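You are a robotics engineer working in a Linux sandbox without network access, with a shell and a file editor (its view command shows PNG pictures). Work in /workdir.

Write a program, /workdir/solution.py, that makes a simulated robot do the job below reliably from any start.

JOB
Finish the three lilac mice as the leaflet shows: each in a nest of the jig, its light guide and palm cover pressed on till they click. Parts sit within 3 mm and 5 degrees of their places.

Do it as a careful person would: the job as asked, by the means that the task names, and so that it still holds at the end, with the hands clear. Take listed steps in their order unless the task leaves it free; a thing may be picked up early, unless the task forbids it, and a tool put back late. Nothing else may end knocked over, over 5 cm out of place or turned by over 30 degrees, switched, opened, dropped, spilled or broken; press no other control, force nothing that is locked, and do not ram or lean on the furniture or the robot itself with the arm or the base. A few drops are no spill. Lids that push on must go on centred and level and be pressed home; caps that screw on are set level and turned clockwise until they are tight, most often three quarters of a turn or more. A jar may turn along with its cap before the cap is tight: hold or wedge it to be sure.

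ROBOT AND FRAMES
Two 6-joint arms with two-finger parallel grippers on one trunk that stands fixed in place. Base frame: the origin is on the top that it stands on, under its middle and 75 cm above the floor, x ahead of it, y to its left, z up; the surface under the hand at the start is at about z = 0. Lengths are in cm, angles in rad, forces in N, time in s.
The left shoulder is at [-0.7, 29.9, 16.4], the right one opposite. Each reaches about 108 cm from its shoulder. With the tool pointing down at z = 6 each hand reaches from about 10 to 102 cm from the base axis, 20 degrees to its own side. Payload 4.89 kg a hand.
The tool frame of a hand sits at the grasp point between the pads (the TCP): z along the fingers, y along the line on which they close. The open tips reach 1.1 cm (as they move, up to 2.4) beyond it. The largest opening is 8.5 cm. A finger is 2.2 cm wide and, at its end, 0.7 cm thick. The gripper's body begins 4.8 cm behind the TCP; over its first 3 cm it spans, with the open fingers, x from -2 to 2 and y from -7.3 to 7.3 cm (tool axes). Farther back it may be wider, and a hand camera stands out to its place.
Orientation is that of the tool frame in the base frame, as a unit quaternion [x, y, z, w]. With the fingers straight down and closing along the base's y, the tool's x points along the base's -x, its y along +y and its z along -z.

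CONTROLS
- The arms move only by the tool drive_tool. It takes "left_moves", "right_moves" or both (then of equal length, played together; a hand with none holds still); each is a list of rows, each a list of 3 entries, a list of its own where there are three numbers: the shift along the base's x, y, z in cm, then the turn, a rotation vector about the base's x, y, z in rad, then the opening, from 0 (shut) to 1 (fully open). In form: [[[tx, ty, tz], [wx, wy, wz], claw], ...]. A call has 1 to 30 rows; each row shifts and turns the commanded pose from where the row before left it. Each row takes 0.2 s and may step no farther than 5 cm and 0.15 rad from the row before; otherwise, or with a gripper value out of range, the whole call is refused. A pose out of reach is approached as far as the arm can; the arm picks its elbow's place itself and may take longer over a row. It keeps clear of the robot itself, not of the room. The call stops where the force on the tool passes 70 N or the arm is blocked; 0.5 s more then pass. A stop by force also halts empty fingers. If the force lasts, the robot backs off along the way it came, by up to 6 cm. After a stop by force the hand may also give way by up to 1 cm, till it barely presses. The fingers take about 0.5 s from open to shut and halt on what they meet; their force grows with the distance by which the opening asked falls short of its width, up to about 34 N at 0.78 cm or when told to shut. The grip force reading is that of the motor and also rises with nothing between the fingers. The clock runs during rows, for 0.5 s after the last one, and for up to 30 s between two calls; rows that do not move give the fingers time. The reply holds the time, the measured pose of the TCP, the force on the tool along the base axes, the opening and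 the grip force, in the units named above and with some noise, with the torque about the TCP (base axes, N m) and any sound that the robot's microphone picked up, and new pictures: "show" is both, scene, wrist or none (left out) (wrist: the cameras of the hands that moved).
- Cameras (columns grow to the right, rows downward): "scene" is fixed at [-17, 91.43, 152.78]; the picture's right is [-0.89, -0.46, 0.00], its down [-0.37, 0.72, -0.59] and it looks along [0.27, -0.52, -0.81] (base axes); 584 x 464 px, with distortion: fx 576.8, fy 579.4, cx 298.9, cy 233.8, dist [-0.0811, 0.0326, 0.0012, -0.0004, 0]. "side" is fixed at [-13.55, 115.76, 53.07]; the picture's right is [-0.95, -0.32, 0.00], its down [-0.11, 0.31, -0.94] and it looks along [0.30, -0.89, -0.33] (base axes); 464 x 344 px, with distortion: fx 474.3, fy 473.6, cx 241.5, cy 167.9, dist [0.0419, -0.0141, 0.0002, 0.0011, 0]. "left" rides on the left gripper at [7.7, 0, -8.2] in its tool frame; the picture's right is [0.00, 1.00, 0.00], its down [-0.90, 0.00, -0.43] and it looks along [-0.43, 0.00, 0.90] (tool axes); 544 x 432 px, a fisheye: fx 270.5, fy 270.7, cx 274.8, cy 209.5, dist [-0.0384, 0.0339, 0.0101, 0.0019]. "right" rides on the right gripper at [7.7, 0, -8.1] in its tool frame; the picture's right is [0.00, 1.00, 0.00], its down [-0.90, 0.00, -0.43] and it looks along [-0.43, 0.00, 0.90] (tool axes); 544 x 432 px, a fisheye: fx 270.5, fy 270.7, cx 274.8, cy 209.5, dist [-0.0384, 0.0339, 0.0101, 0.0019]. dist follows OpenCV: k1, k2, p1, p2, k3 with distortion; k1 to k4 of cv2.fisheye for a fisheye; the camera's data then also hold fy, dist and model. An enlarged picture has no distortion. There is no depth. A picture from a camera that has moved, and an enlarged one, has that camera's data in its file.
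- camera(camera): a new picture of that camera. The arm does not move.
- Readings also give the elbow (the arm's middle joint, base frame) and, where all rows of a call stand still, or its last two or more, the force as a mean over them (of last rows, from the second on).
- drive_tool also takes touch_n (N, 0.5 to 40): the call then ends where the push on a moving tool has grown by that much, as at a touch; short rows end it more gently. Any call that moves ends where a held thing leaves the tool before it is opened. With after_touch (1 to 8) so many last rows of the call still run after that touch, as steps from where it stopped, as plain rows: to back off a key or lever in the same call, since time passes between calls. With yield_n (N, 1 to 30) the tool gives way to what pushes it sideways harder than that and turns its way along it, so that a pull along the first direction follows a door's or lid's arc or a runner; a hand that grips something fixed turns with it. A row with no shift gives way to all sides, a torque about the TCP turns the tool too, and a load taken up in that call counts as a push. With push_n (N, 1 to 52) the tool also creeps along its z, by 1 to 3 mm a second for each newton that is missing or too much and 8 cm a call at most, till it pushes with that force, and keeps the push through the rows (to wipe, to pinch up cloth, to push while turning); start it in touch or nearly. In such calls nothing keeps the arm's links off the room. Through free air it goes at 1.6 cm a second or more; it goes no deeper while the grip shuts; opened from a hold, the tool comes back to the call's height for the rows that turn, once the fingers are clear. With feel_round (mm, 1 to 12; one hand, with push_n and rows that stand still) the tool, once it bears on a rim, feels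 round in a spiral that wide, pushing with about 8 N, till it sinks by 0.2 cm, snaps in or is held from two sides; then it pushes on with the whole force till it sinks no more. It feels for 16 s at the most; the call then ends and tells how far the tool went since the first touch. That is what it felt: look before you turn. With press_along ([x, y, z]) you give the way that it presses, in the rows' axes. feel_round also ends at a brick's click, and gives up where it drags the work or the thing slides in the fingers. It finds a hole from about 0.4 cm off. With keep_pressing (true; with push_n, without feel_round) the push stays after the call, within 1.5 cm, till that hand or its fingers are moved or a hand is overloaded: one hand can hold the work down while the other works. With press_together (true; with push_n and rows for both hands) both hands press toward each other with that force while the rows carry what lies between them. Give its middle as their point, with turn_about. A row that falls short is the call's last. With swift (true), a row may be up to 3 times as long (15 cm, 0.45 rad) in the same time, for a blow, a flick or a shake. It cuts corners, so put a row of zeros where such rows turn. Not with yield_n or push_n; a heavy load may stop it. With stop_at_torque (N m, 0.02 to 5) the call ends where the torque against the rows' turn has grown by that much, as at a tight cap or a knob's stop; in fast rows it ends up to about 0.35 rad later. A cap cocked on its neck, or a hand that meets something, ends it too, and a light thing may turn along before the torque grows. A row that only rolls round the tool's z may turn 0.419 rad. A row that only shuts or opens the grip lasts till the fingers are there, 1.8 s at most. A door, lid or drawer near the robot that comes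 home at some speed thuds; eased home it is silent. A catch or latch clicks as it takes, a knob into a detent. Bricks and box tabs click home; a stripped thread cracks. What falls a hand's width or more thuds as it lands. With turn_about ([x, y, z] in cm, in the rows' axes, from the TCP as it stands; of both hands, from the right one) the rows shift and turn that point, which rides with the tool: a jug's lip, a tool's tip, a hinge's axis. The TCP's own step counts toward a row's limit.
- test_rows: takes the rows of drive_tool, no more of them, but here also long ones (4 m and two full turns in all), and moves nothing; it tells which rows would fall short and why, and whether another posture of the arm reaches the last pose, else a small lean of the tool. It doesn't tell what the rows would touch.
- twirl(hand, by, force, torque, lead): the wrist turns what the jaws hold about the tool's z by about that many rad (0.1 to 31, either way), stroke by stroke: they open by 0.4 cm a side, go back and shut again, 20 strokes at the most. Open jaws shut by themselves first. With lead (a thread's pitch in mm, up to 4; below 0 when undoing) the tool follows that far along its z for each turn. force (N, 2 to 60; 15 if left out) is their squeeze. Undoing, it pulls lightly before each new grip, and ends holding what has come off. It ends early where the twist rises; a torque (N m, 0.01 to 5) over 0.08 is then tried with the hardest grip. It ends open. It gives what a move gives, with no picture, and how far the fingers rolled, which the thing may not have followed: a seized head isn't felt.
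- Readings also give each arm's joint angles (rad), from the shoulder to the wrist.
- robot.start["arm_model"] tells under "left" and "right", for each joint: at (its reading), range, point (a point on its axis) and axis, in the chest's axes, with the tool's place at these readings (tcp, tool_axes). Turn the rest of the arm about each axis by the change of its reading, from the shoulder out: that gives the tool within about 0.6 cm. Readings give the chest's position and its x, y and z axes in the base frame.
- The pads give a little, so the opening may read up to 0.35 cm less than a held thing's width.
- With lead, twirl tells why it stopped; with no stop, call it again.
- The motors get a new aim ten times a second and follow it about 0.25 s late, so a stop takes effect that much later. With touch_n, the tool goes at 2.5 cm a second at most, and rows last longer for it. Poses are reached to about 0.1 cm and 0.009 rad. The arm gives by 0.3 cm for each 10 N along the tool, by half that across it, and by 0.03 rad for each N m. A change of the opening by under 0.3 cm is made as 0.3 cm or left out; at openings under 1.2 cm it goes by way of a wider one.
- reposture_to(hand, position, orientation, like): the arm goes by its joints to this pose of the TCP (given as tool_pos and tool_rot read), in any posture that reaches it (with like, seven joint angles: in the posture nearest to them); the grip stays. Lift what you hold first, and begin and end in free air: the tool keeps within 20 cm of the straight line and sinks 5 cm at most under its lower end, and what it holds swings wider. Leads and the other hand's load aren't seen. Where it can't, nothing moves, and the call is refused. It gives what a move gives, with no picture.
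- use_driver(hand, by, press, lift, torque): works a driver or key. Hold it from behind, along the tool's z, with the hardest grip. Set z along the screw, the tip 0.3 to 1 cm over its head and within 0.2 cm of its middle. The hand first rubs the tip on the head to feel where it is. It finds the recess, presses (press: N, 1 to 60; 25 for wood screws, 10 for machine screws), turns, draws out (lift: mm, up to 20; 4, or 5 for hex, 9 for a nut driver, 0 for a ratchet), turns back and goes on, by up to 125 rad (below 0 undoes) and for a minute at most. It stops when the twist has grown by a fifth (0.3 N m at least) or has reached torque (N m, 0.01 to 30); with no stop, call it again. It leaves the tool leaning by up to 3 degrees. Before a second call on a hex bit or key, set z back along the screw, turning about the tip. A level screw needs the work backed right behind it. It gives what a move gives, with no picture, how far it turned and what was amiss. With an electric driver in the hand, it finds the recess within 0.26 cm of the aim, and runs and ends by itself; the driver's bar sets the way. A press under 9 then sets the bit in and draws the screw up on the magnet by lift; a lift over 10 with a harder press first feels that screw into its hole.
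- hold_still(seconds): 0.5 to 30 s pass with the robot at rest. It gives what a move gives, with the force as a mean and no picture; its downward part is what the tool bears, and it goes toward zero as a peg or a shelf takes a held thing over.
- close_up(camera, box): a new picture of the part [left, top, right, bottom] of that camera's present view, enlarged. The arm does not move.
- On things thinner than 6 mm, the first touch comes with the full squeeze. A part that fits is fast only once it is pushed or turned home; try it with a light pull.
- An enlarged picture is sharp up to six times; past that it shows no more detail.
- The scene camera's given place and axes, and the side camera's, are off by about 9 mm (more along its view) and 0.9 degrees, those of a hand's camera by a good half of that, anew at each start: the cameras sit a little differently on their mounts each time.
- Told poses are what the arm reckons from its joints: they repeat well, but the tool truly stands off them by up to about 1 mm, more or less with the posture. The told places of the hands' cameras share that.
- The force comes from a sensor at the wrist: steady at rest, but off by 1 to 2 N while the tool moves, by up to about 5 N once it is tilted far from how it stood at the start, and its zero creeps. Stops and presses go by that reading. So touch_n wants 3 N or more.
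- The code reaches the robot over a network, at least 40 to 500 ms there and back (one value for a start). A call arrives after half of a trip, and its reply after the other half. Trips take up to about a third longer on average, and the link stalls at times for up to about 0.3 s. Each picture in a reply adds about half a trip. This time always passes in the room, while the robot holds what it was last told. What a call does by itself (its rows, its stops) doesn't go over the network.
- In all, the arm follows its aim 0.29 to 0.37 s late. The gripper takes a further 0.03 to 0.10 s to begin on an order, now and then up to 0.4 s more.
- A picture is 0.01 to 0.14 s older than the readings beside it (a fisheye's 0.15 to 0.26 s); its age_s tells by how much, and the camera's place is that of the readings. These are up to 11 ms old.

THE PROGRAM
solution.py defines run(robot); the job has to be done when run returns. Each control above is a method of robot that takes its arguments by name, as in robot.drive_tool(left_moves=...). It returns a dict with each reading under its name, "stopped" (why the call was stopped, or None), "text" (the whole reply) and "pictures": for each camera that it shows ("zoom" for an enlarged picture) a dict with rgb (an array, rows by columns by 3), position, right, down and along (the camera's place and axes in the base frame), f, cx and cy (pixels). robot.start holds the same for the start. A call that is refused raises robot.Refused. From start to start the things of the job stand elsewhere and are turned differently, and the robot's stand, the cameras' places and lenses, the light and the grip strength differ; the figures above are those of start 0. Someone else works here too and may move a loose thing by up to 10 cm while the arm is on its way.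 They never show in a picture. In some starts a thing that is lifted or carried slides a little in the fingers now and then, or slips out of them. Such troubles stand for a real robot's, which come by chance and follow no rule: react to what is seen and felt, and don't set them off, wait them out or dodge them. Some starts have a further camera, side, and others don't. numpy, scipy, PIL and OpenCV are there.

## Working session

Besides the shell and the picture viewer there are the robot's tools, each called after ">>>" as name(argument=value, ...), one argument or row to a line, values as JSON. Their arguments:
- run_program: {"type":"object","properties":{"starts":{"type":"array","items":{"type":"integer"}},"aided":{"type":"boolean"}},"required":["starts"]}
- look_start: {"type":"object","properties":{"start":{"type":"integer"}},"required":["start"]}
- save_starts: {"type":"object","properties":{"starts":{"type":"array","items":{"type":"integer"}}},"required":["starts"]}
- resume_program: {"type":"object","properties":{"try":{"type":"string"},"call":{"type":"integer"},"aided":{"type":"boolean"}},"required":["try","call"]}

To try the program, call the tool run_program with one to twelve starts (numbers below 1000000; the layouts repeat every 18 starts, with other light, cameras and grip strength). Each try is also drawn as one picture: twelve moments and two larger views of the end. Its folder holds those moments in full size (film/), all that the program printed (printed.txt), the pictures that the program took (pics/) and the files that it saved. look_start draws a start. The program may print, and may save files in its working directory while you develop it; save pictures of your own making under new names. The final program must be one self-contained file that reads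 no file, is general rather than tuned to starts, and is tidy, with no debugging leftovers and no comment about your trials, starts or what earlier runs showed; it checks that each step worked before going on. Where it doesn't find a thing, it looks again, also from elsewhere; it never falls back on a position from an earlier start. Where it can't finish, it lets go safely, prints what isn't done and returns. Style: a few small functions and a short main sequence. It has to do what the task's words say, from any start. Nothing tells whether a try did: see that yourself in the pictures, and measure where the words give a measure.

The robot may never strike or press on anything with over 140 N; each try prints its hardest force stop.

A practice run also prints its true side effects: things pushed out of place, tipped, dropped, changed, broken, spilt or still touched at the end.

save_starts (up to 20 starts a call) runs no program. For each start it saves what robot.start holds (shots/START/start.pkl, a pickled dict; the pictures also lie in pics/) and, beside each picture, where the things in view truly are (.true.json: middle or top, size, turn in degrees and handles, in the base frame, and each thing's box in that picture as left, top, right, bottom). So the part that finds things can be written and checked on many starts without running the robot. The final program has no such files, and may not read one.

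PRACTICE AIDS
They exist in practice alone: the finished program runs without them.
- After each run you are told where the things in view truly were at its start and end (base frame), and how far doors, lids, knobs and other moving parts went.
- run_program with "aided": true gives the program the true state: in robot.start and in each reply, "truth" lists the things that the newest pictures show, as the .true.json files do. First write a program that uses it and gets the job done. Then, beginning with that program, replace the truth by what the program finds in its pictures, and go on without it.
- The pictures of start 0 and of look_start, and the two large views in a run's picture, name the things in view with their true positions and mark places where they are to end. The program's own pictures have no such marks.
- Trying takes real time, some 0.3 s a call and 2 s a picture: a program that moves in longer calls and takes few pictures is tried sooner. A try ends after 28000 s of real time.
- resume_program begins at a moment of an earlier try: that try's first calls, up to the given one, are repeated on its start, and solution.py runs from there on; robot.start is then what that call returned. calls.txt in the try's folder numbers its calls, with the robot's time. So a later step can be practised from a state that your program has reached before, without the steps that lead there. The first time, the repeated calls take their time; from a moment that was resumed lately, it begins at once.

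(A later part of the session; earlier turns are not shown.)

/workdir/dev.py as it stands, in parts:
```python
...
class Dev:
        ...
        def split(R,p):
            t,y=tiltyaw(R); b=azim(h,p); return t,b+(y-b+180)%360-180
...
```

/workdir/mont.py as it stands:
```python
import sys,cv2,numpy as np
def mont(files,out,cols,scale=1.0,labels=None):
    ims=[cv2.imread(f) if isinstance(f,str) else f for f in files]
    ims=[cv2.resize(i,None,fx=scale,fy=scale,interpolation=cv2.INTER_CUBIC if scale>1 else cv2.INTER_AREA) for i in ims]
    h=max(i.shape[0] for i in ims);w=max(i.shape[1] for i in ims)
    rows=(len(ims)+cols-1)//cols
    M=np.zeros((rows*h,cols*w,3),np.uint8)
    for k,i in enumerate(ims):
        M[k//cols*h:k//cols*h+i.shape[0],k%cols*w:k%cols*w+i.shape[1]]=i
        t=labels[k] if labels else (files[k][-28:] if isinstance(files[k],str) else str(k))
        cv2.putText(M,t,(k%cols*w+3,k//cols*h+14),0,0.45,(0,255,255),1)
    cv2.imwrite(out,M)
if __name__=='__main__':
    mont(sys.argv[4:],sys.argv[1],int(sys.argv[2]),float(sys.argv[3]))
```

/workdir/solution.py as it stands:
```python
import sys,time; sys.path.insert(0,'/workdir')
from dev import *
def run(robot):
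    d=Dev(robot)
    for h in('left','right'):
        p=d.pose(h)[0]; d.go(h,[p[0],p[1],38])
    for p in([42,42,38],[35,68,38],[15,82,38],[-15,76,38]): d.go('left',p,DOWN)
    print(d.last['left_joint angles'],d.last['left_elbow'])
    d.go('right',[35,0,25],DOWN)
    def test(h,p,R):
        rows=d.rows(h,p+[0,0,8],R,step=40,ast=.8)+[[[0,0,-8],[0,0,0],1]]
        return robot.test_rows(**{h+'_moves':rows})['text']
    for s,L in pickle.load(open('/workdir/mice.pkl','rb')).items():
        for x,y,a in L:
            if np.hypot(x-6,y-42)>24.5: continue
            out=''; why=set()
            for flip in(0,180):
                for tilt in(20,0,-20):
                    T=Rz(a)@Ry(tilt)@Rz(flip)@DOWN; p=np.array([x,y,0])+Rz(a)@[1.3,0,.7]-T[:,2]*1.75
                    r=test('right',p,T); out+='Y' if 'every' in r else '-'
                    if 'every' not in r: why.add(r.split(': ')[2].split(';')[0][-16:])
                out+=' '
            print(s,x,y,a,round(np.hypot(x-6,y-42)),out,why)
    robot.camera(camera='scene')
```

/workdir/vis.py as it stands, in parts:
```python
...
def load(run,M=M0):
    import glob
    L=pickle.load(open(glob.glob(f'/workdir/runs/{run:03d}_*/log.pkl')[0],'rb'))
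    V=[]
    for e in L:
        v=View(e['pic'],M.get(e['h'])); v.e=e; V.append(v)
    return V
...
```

View /workdir/v/a.png

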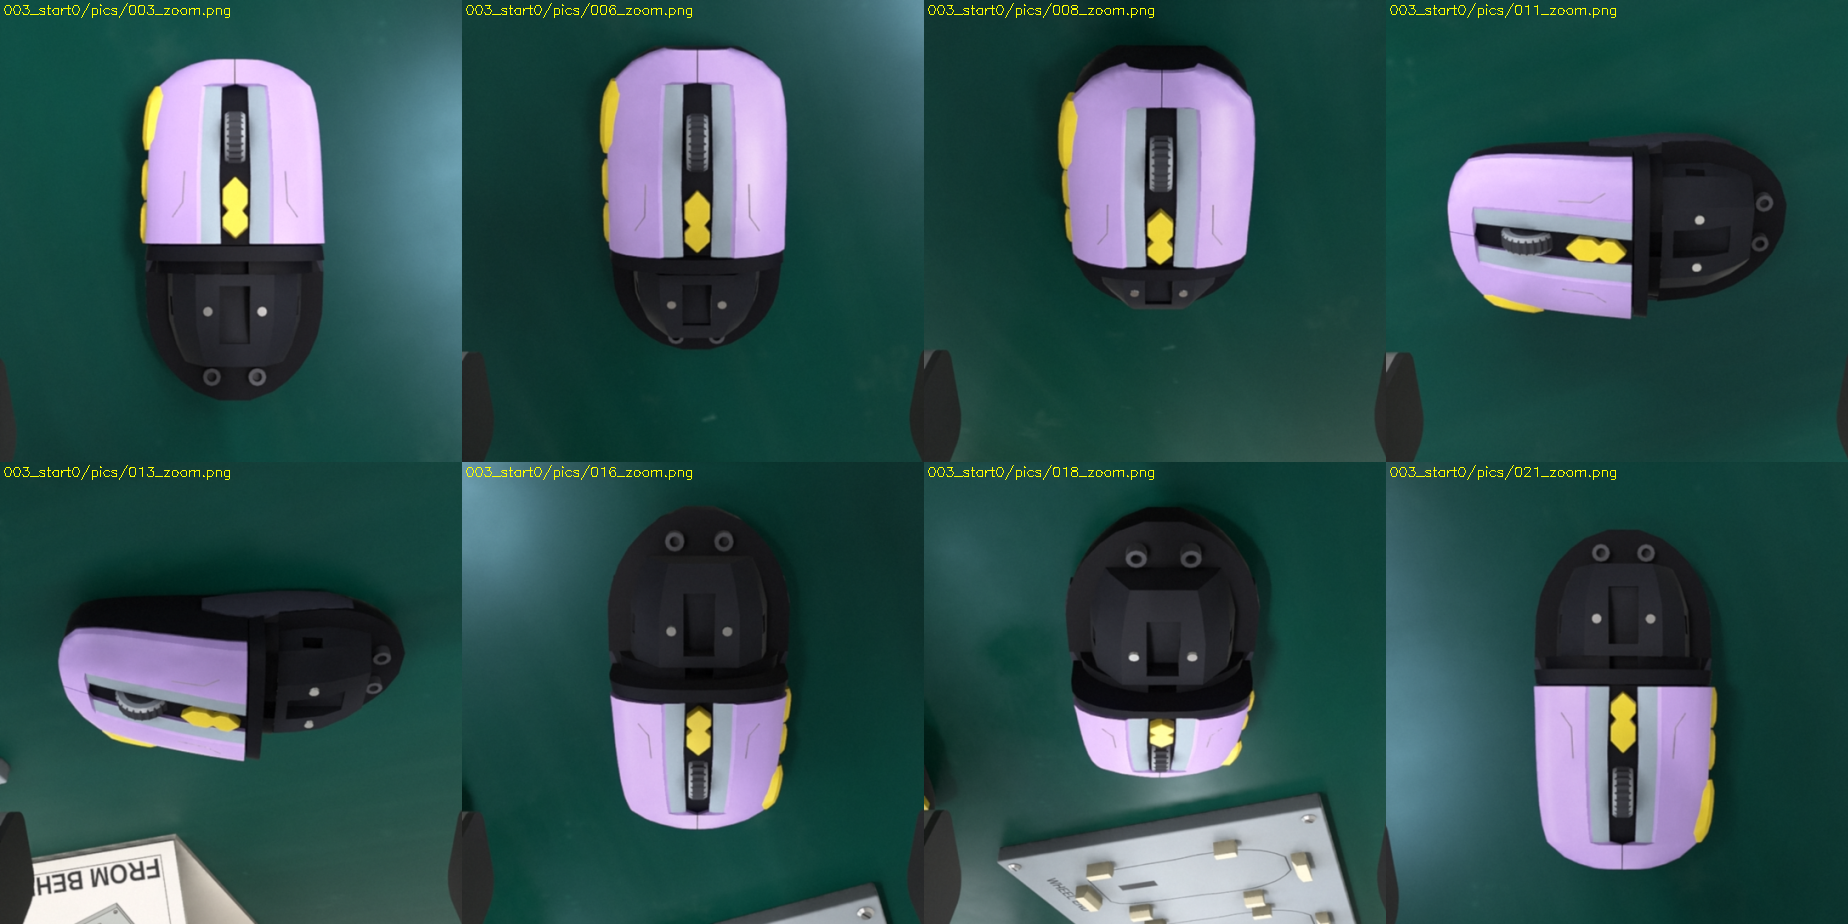

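View /workdir/v/b.png

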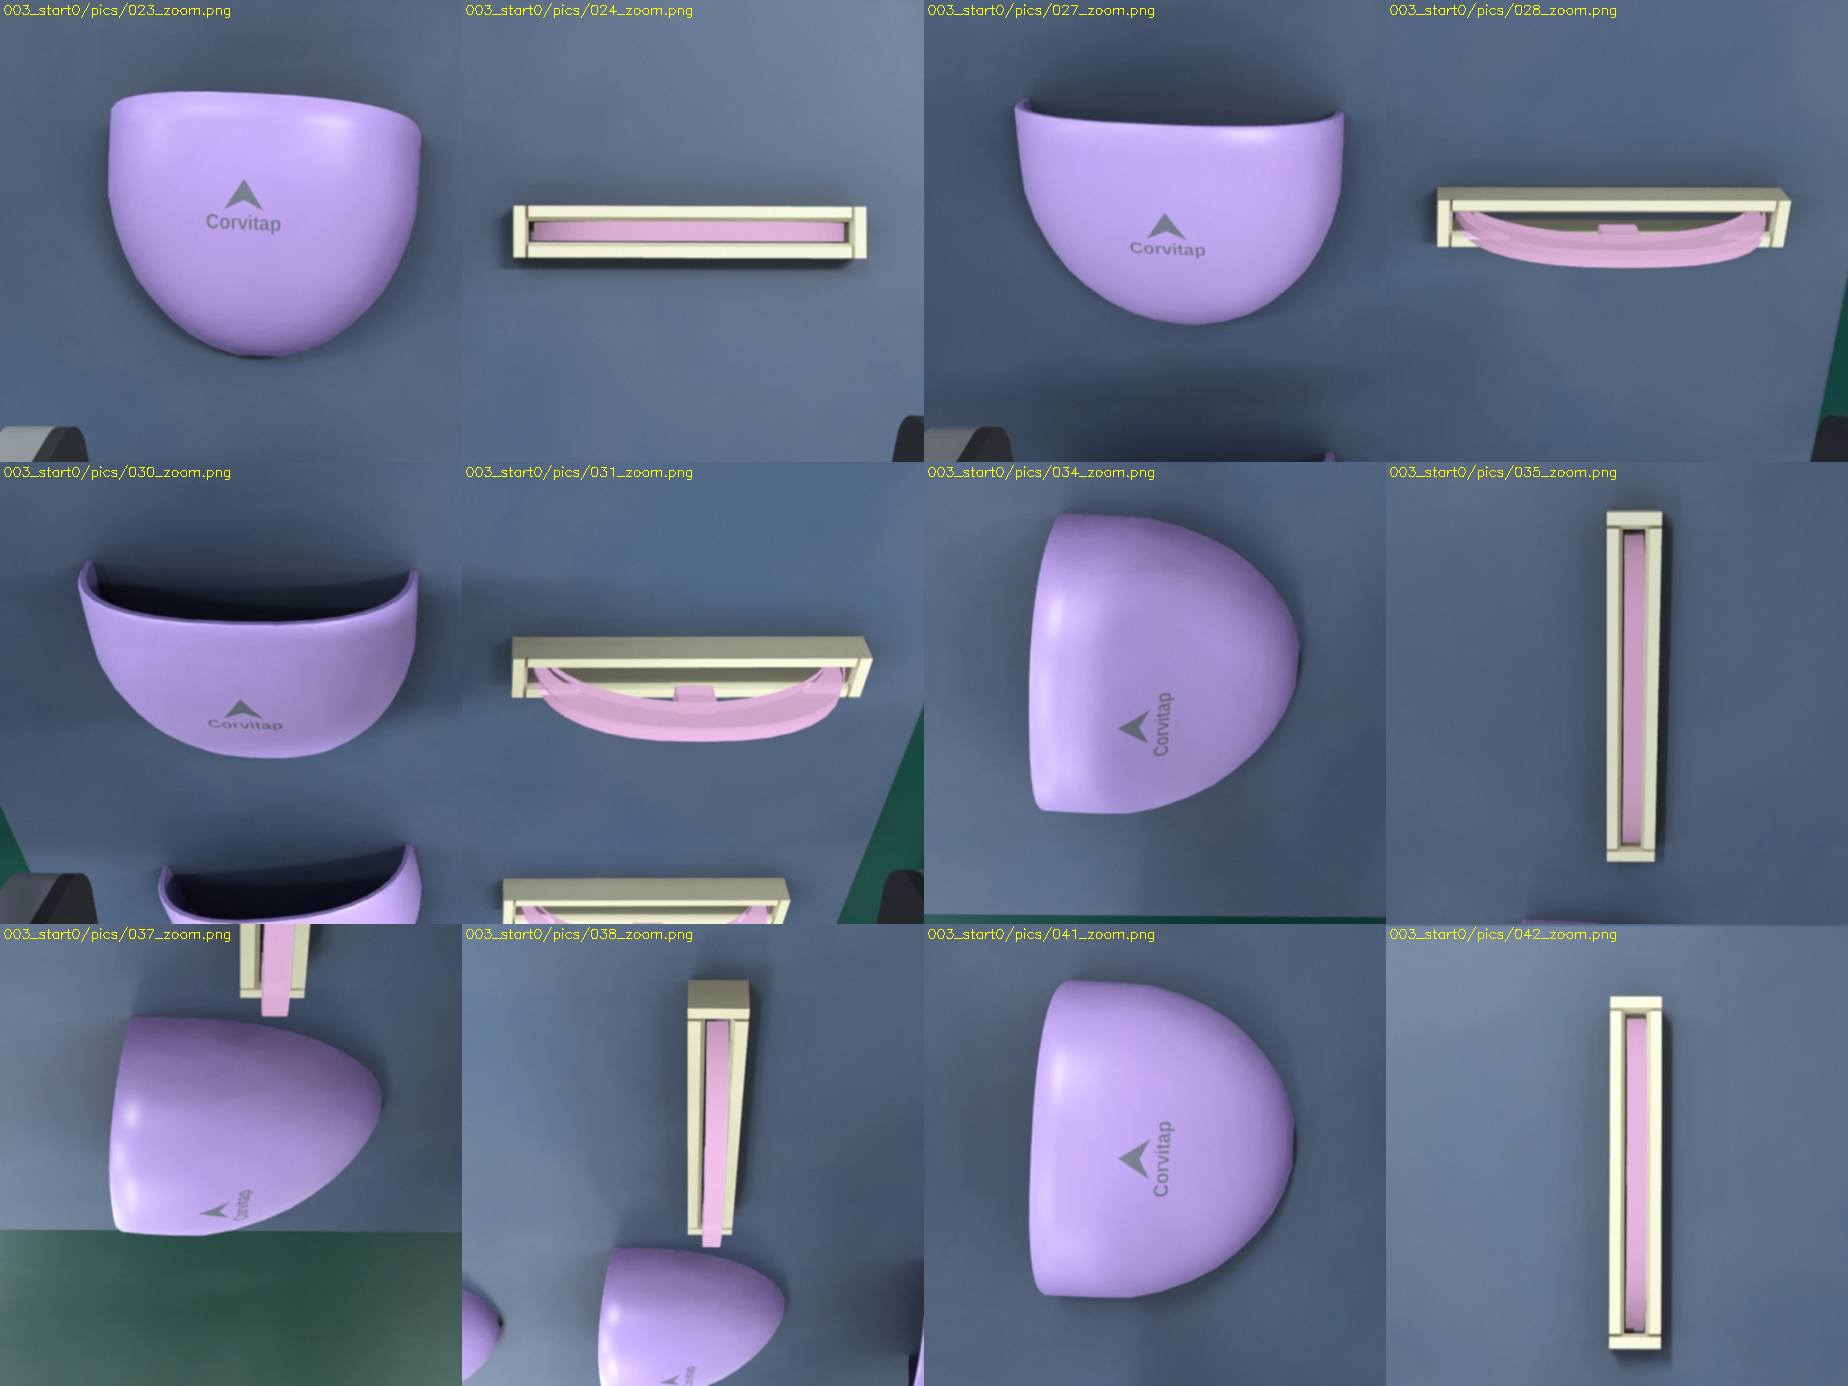

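```bash
cd /workdir; ls runs/007_start0/pics runs/010_start0/pics runs/011_start0/pics runs/006_start0/pics| grep -v json | tr '\n' ' '; python3 - <<'E'
import json,glob,numpy as np
for s in range(18):
    T={}
    for f in glob.glob(f'shots/{s}/pics/*.true.json'):
        J=json.load(open(f))
        J=J if isinstance(J,list) else J.get('things',J)
        for t in J:
            if 'size' in t: T[(t['name'],tuple(t['centre']))]=t
    cov=[(t['centre'][0],t['centre'][1],t['yaw']) for (n,c),t in T.items() if 'cover' in n]
    jig=[c for (n,c),t in T.items() if 'jig' in n and 'nest' not in n]
    lf=[(c[:2],t['yaw'],t['size']) for (n,c),t in T.items() if 'leaflet' in n]
    print(s,jig[:1],sorted(cov)[:1],round(min([np.hypot(x-6,y+42) for x,y,_ in cov]+[99]),1),lf[:2])
E
```

```text
runs/006_start0/pics: 000_left.png 000_right.png 000_scene.png 000_side.png 005_zoom.png 010_zoom.png 015_zoom.png 020_zoom.png 025_zoom.png 030_zoom.png 037_zoom.png 042_zoom.png 043_zoom.png 047_zoom.png 053_zoom.png 059_zoom.png 060_zoom.png  runs/007_start0/pics: 000_left.png 000_right.png 000_scene.png 000_side.png 029_left.png 031_left.png 035_left.png 036_zoom.png 040_left.png 045_zoom.png 050_right.png 053_zoom.png 057_zoom.png 060_zoom.png 062_zoom.png 065_zoom.png 068_zoom.png 085_zoom.png 087_zoom.png  runs/010_start0/pics: 063_zoom.png 070_zoom.png 073_zoom.png 075_zoom.png 079_zoom.png 100_zoom.png 102_zoom.png  runs/011_start0/pics: 106_zoom.png 108_zoom.png 110_zoom.png 114_zoom.png 115_zoom.png 118_zoom.png 132_zoom.png 135_zoom.png 137_zoom.png 138_zoom.png 0 [] [(28.0, -43.6, -89.0)] 22.1 [((65.3, -10.2), -90.0, [42.0, 19.3, 26.5])]
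1 [] [(24.5, -37.3, -87.0)] 19.1 [((58.0, -10.0), -82.0, [42.0, 19.3, 26.5])]
2 [] [(29.3, -33.8, -95.0)] 24.7 [((65.5, -10.6), -96.0, [42.0, 19.3, 26.5])]
3 [] [(23.7, -39.3, -95.0)] 17.9 [((55.9, 6.8), -90.0, [42.0, 19.3, 26.5])]
4 [] [(28.7, -34.3, -95.0)] 24.0 [((65.6, 0.2), -88.0, [42.0, 19.3, 26.5])]
5 [] [(22.5, -34.0, -95.0)] 18.3 [((59.1, -6.7), -95.0, [42.0, 19.3, 26.5])]
6 [] [(27.8, -44.0, -95.0)] 21.9 [((64.4, 3.4), -91.0, [42.0, 19.3, 26.5])]
7 [] [(23.5, -37.1, -86.0)] 18.2 [((58.7, -10.1), -81.0, [42.0, 19.3, 26.5])]
8 [] [(24.1, -8.0, -93.0)] 38.5 [((58.0, 24.2), -88.0, [42.0, 19.3, 26.5])]
9 [] [(29.0, -43.0, -89.0)] 23.0 [((60.7, 1.7), -85.0, [42.0, 19.3, 26.5])]
10 [] [(27.5, -42.8, -94.0)] 21.5 [((63.3, -7.0), -92.0, [42.0, 19.3, 26.5])]
11 [] [(29.2, -43.6, -94.0)] 23.3 [((62.8, -10.9), -84.0, [42.0, 19.3, 26.5])]
12 [] [(28.2, -42.4, -92.0)] 22.2 [((64.5, -17.3), -87.0, [42.0, 19.3, 26.5])]
13 [] [(18.7, -29.3, -95.0)] 18.0 [((56.2, 5.3), -87.0, [42.0, 19.3, 26.5])]
14 [] [(22.7, -38.6, -93.0)] 17.0 [((60.9, 0.9), -95.0, [42.0, 19.3, 26.5])]
15 [] [(19.2, -39.2, -94.0)] 13.5 [((54.0, -2.2), -92.0, [42.0, 19.3, 26.5])]
16 [] [(27.6, -34.0, -96.0)] 23.0 [((60.5, 7.1), -74.0, [42.0, 19.3, 26.5])]
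17 [] [(23.5, -39.0, -92.0)] 17.8 [((56.0, -9.3), -81.0, [42.0, 19.3, 26.5])]
```

```bash
cd /workdir; python3 mont.py v/a.png 4 0.85 runs/007_start0/pics/{036_zoom,050_right,053_zoom,057_zoom,060_zoom,062_zoom}.png runs/010_start0/pics/{073,075}_zoom.png runs/011_start0/pics/{108,110,114,115}_zoom.png
```

```text
(no output)
```

View /workdir/v/a.png

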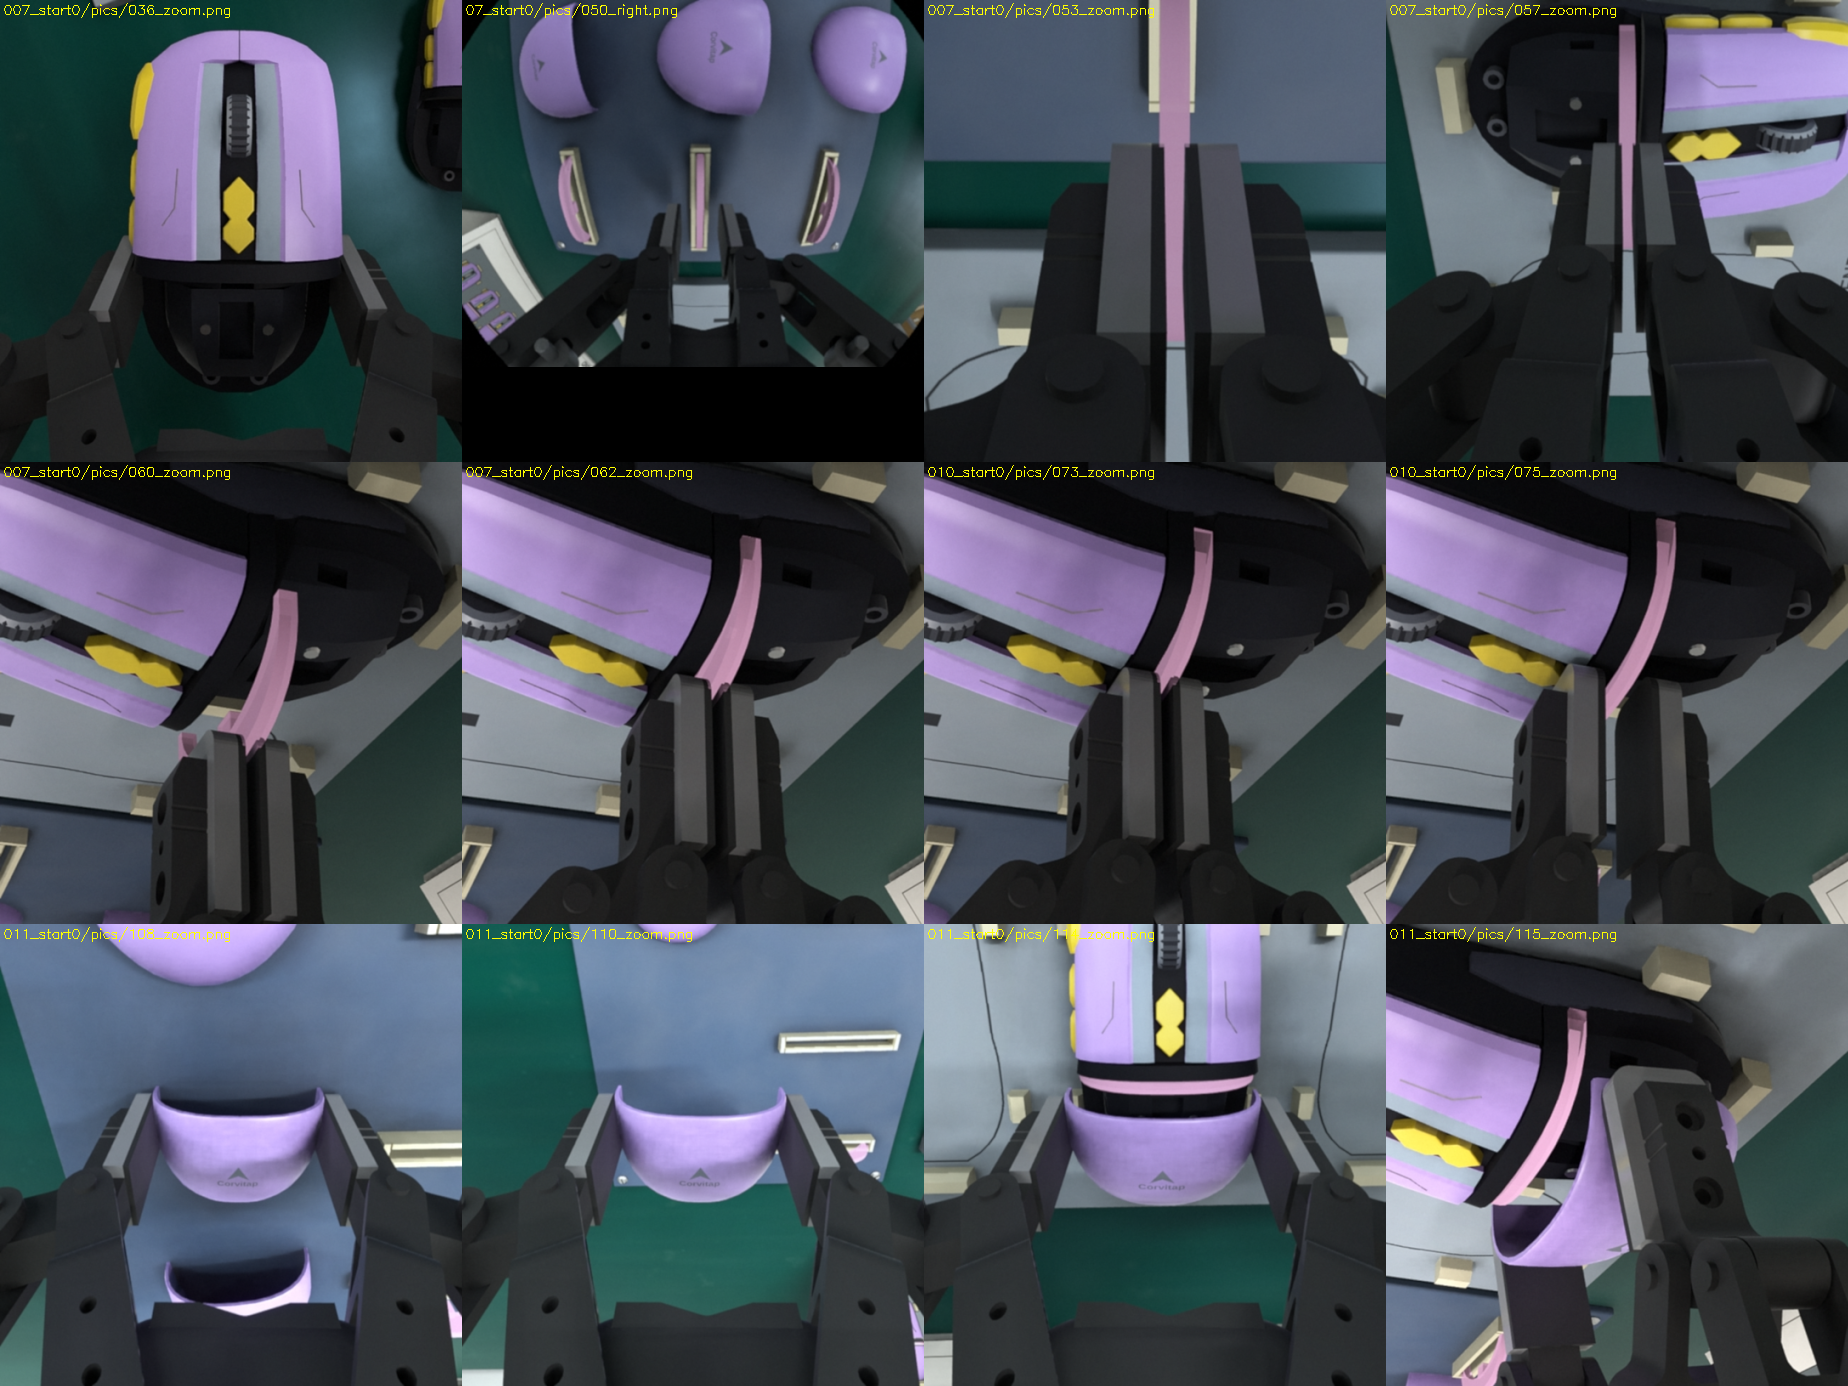

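```bash
cd /workdir; cat > core.py <<'E'
import cv2
import numpy as np
from numpy.linalg import inv, norm
from scipy.ndimage import gaussian_filter1d
from scipy.optimize import least_squares
from scipy.spatial.transform import Rotation


def rigid(position, rotation):
    pose = np.eye(4)
    pose[:3, :3], pose[:3, 3] = rotation, position
    return pose


def frame(x=0, y=0, z=0, yaw=0, pitch=0, roll=0):
    return rigid([x, y, z], Rotation.from_euler("ZYX", [yaw, pitch, roll], degrees=True).as_matrix())


def numbers(pose):
    return np.r_[pose[:3, 3], Rotation.from_matrix(pose[:3, :3]).as_euler("ZYX", degrees=True)]


def place(pose, points):
    return np.asarray(points, float) @ pose[:3, :3].T + pose[:3, 3]


class View:
    def __init__(self, picture, mount, gain=1.0):
        self.lens = picture
        axes = Rotation.from_matrix(np.transpose([picture[k] for k in ("right", "down", "along")]))
        self.pose = rigid(picture["position"], axes.as_matrix()) @ mount
        self.rgb = cv2.GaussianBlur(np.float32(picture["rgb"] * gain), (0, 0), 1.0)
        red, green, blue = cv2.split(self.rgb)
        self.planes = {"light": (red + green + blue) / 3, "tint": (red + blue) / 2 - green}

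    def project(self, points, shift=np.eye(4)):
        x, y, z = np.moveaxis(place(inv(self.pose @ shift), points), -1, 0)
        lens = self.lens
        if lens.get("model") == "fisheye":
            angle = np.arctan2(np.hypot(x, y), z)
            gain = angle * np.polyval([*lens["dist"][::-1], 1], angle ** 2) / (np.hypot(x, y) + 1e-9)
        else:
            gain = 1 / np.maximum(z, 1e-3)
        return np.stack([lens["cx"] + lens["f"] * gain * x, lens["cy"] + lens.get("fy", lens["f"]) * gain * y], -1)

    def scale(self, points):
        return self.lens["f"] / norm(points - self.pose[:3, 3], axis=-1)


def sample(image, pixels):
    return cv2.remap(image, np.float32(pixels), None, cv2.INTER_LINEAR, borderValue=(np.nan,) * 4)


def trace(points, step=0.25):
    """Short segments along a line; the stronger side of the edge lies on its left."""
    points = np.asarray(points, float)
    run = np.r_[0, np.cumsum(norm(np.diff(points, axis=0), axis=1))]
    at = np.linspace(0, run[-1], max(2, round(run[-1] / step) + 1))
    even = np.transpose([np.interp(at, run, column) for column in points.T])
    return np.stack([even[:-1], even[1:]], 1)


def both_sides(segments):
    return np.concatenate([segments, segments[:, ::-1] * [1, -1, 1]])


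def find_edges(view, plane, segments, reach):
    ends = view.project(segments)
    middle, along = ends.mean(1), ends[:, 1] - ends[:, 0]
    normal = along[:, ::-1] * [1, -1] / (norm(along, axis=1, keepdims=True) + 1e-9)
    scale = view.scale(segments.mean(1))
    half = int(reach * np.median(scale)) + 2
    steps = np.arange(-half - 5, half + 6)
    profile = sample(view.planes[plane], middle[:, None] + steps[:, None] * normal[:, None])
    slope = np.nan_to_num(gaussian_filter1d(profile, 1.2, order=1))[:, 5:-5]
    peak = 1 + np.argmax(slope[:, 1:-1] * (1 - 0.5 * (steps[6:-6] / half) ** 2), axis=1)
    before, top, after = np.take_along_axis(slope, peak[:, None] + [-1, 0, 1], 1).T
    offset = peak - half + np.clip((after - before) / np.maximum(2 * (2 * top - before - after), 1e-6), -1, 1)
    found = top > max(1.0, 0.35 * np.median(top))
    return middle + offset[:, None] * normal, normal / scale[:, None] * found[:, None], top
E
cat > mfit.py <<'E'
from core import *
import pickle,glob,vis
np.set_printoptions(suppress=True,linewidth=200,precision=3)
def MT(m): return rigid(m[:3],Rotation.from_rotvec(m[3:6]).as_matrix().T)
def load(run):
    V=[]
    for e in pickle.load(open(glob.glob(f'/workdir/runs/{run:03d}_*/log.pkl')[0],'rb')):
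        v=View(e['pic'],MT(vis.M0[e['h']]) if e['h'] in vis.M0 else np.eye(4)); v.e=e; V.append(v)
    return V
def draw(v,segs,found=None,k=1):
    im=cv2.resize(np.ascontiguousarray(np.uint8(v.lens['rgb'])[...,::-1]),None,fx=k,fy=k,interpolation=cv2.INTER_CUBIC)
    for s in segs:
        for p in v.project(s.mean(1)): cv2.circle(im,tuple(np.int32((p+.5)*k*16-8)),16,(0,0,255),-1,cv2.LINE_AA,4)
    if found is not None:
        for p in found: cv2.circle(im,tuple(np.int32((p+.5)*k*16-8)),12,(0,255,0),-1,cv2.LINE_AA,4)
    return im
if __name__=='__main__':
    from mont import mont
    V=load(3)[:8]+load(6)[:6]
    KX=np.array([-5.3,-4.5,-3.5,-2.5,-1.5,-.5,.1]); KY=np.array([0.6,1.25,2,2.5,2.85,3.05])
    z0=np.interp(KX,[-5.44,-2.05,.1],[2.35,3.25,3.8])
    x0=np.r_[np.full(7,.5),z0,np.full(7,1.25),z0-.03,np.full(6,.25),[3.85,3.8,3.65,3.45,3.2,2.95],-5.44,2.35,2.66,.945,3.05,.17]
    def seg(P,n=3):
        t=np.arange((len(P)-1)*n+1)/n; Q=np.transpose([np.interp(t,np.arange(len(P)),c) for c in P.T]); return np.stack([Q[:-1],Q[1:]],1)
    def model(x):
        inner=np.c_[KX,x[0:7],x[7:14]]; outer=np.c_[KX,x[14:21],x[21:28]]; rear=np.c_[x[28:34],KY,x[34:40]]
        a=np.linspace(0,2*np.pi,9); dot=np.c_[x[42]+x[45]*np.cos(a),x[43]+x[45]*np.sin(a),np.full(9,x[44])]
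        fr=np.array([[x[40],.55,x[41]],[x[40],1.05,x[41]]])
        return [('light',both_sides(seg(inner))),('tint',both_sides(seg(outer))),('light',both_sides(seg(rear))),('tint',both_sides(seg(fr))),('light',both_sides(seg(dot,1)))]
    x=np.r_[x0,0,0,0,np.zeros(3*len(V))]
    def T(x,i): return frame(*x[49+3*i:52+3*i])@frame(42.2,19.2,0,71)@frame(x[46],x[47],0,x[48])
    for reach in(.4,.25,.15,.1,.08):
        obs=[[find_edges(v,p,place(T(x,i),s),reach) for p,s in model(x)] for i,v in enumerate(V)]
        def res(x,raw=False):
            M=model(x); r=[[((v.project(place(T(x,i),s.mean(1)))-o[0])*o[1]).sum(1) for (p,s),o in zip(M,O)] for i,(v,O) in enumerate(zip(V,obs))]
            if raw: return r
            return np.r_[np.concatenate([np.concatenate(q) for q in r])/.015,(x[:46]-x0)/.3,x[46]/.03,x[49:]/.05]
        x=least_squares(res,x,loss='cauchy',max_nfev=15).x
    for n,a,b in(('yi',0,7),('zi',7,14),('yo',14,21),('zo',21,28),('xr',28,34),('zr',34,40),('rest',40,46),('pose',46,49)): print(n,x[a:b])
    print(x[49:].reshape(-1,3))
    for q in res(x,True): print([round(float(np.median(abs(r))),3) for r in q])
    mont([draw(v,[place(T(x,i),s) for p,s in model(x)],np.concatenate([o[0][norm(o[1],axis=1)>0] for o in obs[i]])) for i,v in enumerate(V)],'v/a.png',5,.72)
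E
time python3 mfit.py
```

```text
yi [0.463 0.489 0.519 0.532 0.539 0.517 0.484]
zi [2.151 2.421 2.74  2.996 3.252 3.489 3.592]
yo [1.066 1.122 1.159 1.19  1.191 1.168 1.164]
zo [2.22  2.487 2.79  3.056 3.305 3.533 3.648]
xr [0.268 0.268 0.269 0.268 0.268 0.269]
zr [3.633 3.705 3.617 3.463 3.285 3.078]
rest [-5.385  2.157  2.645  0.946  2.973  0.178]
pose [ 0.006 -0.131 -0.334]
[[-0.003 -0.015 -0.022]
 [ 0.008 -0.011 -0.019]
 [-0.005 -0.014 -0.01 ]
 [-0.026  0.009 -0.005]
 [-0.047  0.005  0.042]
 [ 0.025  0.004 -0.01 ]
 [ 0.009  0.005 -0.006]
 [-0.003  0.019  0.003]
 [ 0.008 -0.015 -0.041]
 [ 0.009  0.012  0.001]
 [-0.035  0.054  0.027]
 [ 0.02  -0.032  0.054]
 [ 0.006  0.04  -0.024]
 [ 0.009 -0.011 -0.011]]
[0.003, 0.003, 0.001, 0.002, 0.004]
[0.002, 0.002, 0.003, 0.003, 0.004]
[0.004, 0.002, 0.005, 0.004, 0.009]
[0.006, 0.002, 0.001, 0.002, 0.003]
[0.004, 0.002, 0.001, 0.007, 0.007]
[0.004, 0.002, 0.002, 0.004, 0.002]
[0.009, 0.004, 0.004, 0.01, 0.006]
[0.002, 0.002, 0.001, 0.004, 0.003]
[0.0, 0.0, 0.015, 0.0, 0.007]
[0.005, 0.009, 0.004, 0.004, 0.003]
[0.01, 0.041, 0.012, 0.0, 0.016]
[0.005, 0.007, 0.001, 0.007, 0.005]
[0.005, 0.002, 0.007, 0.02, 0.019]
[0.003, 0.002, 0.001, 0.004, 0.008]
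real	1m26.131s
user	1m29.230s
sys	0m0.534s
```

View /workdir/v/a.png

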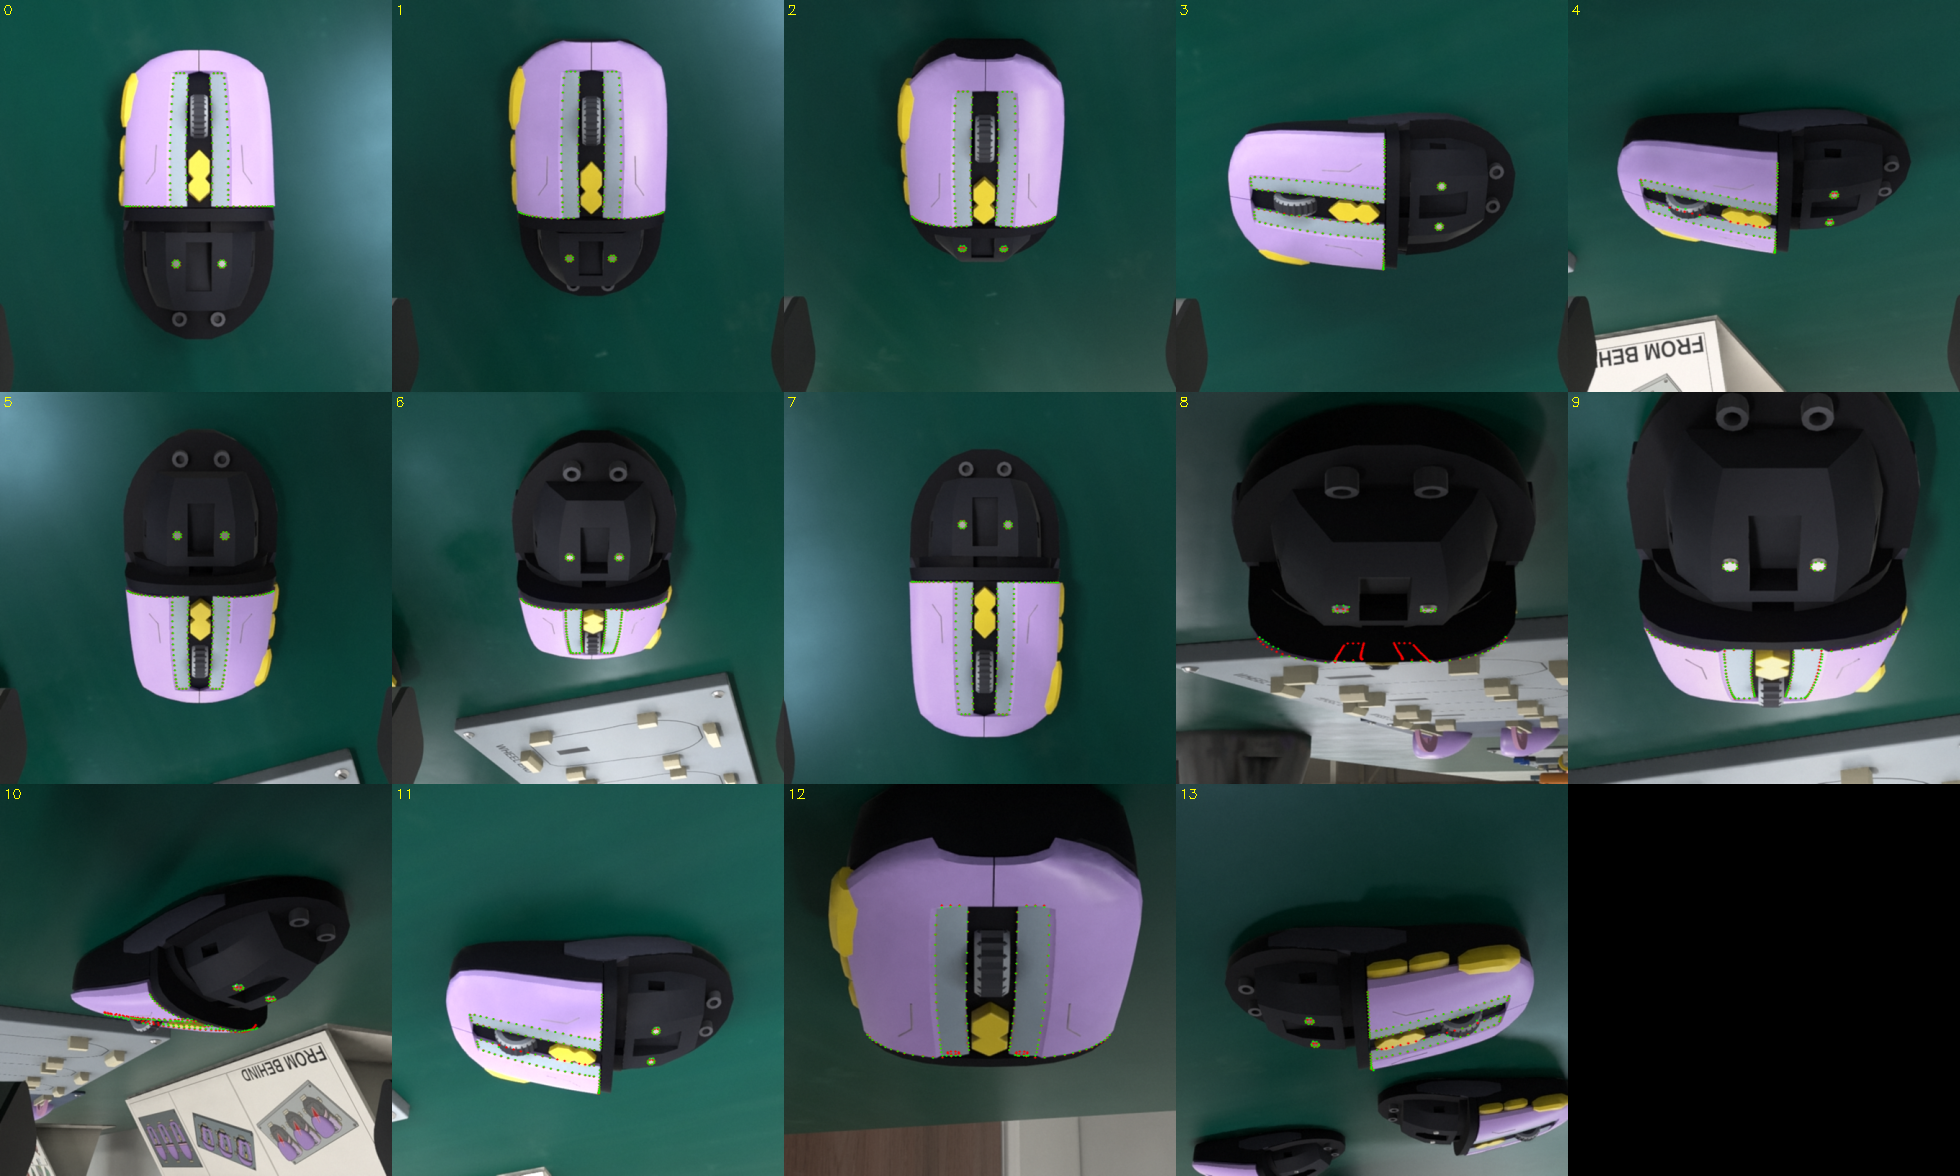

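```bash
cd /workdir; python3 mont.py v/a.png 4 0.8 runs/006_start0/pics/0{37,42,43,47,53,59,60}_zoom.png runs/012_start0/pics/171_zoom.png; cat runs/006_start0/solution.py | tail -20; python3 - <<'E'
from mfit import *
for i,v in enumerate(load(6)): print(i,v.e['h'],v.pose[:3,3],v.pose[:3,2],[(t['name'][-5:],t['centre'],t['yaw'],t['tilt']) for t in v.e['truth'] or [] if 'size' in t and ('cover' in t['name'] or 'guide' in t['name']) and abs(t['centre'][0]-37)<2] if i>5 else '')
E
```

```text
import sys; sys.path.insert(0,'/workdir')
from dev import *
def run(robot):
    d=Dev(robot)
    d.go('left',[45,20,32])
    m=np.array([42.2,19.2,2.0])
    for yaw,tilt,dist in[(-109,-50,20),(-109,-30,18),(-64,-45,20),(-19,-45,20),(71,-45,20),(161-360,-45,20),(-150,-40,20)]:
        R=Rz(yaw)@Ry(tilt)@DOWN
        d.aim('left',m+[0,0,15],dist,R)
        d.aim('left',m,dist,R); print(yaw,tilt,d.pose('left')[0], d.last['left_joint angles'])
        d.zoom_at('left',m,14 if yaw not in(-109,71) else 9)
        d.aim('left',m+[0,0,15],dist,R)
    for yaw,tilt,dist,c,g in[(0,-50,20,[28,-43.6,1.6],[28.8,-33.8,1.6]),(90,-50,22,[36.7,-42.6,1.6],None),(130,-40,22,[45.7,-42.6,1.6],None),(-90,-45,22,[36.7,-42.6,1.6],[37,-33.8,1.6])]:
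        R=Rz(yaw)@Ry(tilt)@DOWN
        T=np.array(c) if g is None else (np.array(c)+g)/2
        d.aim('right',T+[0,0,15],dist,R);d.aim('right',T,dist,R); print(yaw,tilt,d.pose('right')[0])
        d.zoom_at('right',c,9)
        if g: d.zoom_at('right',g,9)
        d.aim('right',T+[0,0,15],dist,R)
    d.dump()
0 left [48.639 38.314  6.991] [-0.315 -0.917 -0.246] 
1 left [47.199 34.025 12.456] [-0.266 -0.782 -0.563] 
2 left [33.379 36.739  8.919] [ 0.419 -0.845 -0.332] 
3 left [23.536 25.412 20.645] [ 0.895 -0.305 -0.326] 
4 left [36.067  0.407  8.668] [ 0.305  0.893 -0.33 ] 
5 left [60.87  12.755 14.461] [-0.884  0.322 -0.339] 
6 left [58.621 28.909 10.425] [-0.785 -0.461 -0.414] [('guide', [37.0, -33.8, 1.6], -90.0, 0), ('cover', [36.7, -42.6, 1.6], -92.0, 9)]
7 right [ 24.507 -41.594  29.209] [ 0.705 -0.001 -0.709] [('guide', [37.0, -33.8, 1.6], -90.0, 0), ('cover', [36.7, -42.6, 1.6], -92.0, 9)]
8 right [ 24.507 -41.594  29.209] [ 0.705 -0.001 -0.709] [('guide', [37.0, -33.8, 1.6], -90.0, 0), ('cover', [36.7, -42.6, 1.6], -92.0, 9)]
9 right [ 24.542 -42.01   29.125] [ 0.702  0.016 -0.712] [('guide', [37.0, -33.8, 1.6], -90.0, 0), ('cover', [36.7, -42.6, 1.6], -92.0, 9)]
10 right [ 58.691 -57.668  10.923] [-0.586  0.69  -0.425] [('guide', [37.0, -33.8, 1.6], -90.0, 0), ('cover', [36.7, -42.6, 1.6], -92.0, 9)]
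11 right [ 36.555 -17.674   9.19 ] [ 0.005 -0.939 -0.343] [('guide', [37.0, -33.8, 1.6], -90.0, 0), ('cover', [36.7, -42.6, 1.6], -92.0, 9)]
12 right [ 36.555 -17.685   9.2  ] [ 0.005 -0.939 -0.344] [('guide', [37.0, -33.8, 1.6], -90.0, 0), ('cover', [36.7, -42.6, 1.6], -92.0, 9)]
```

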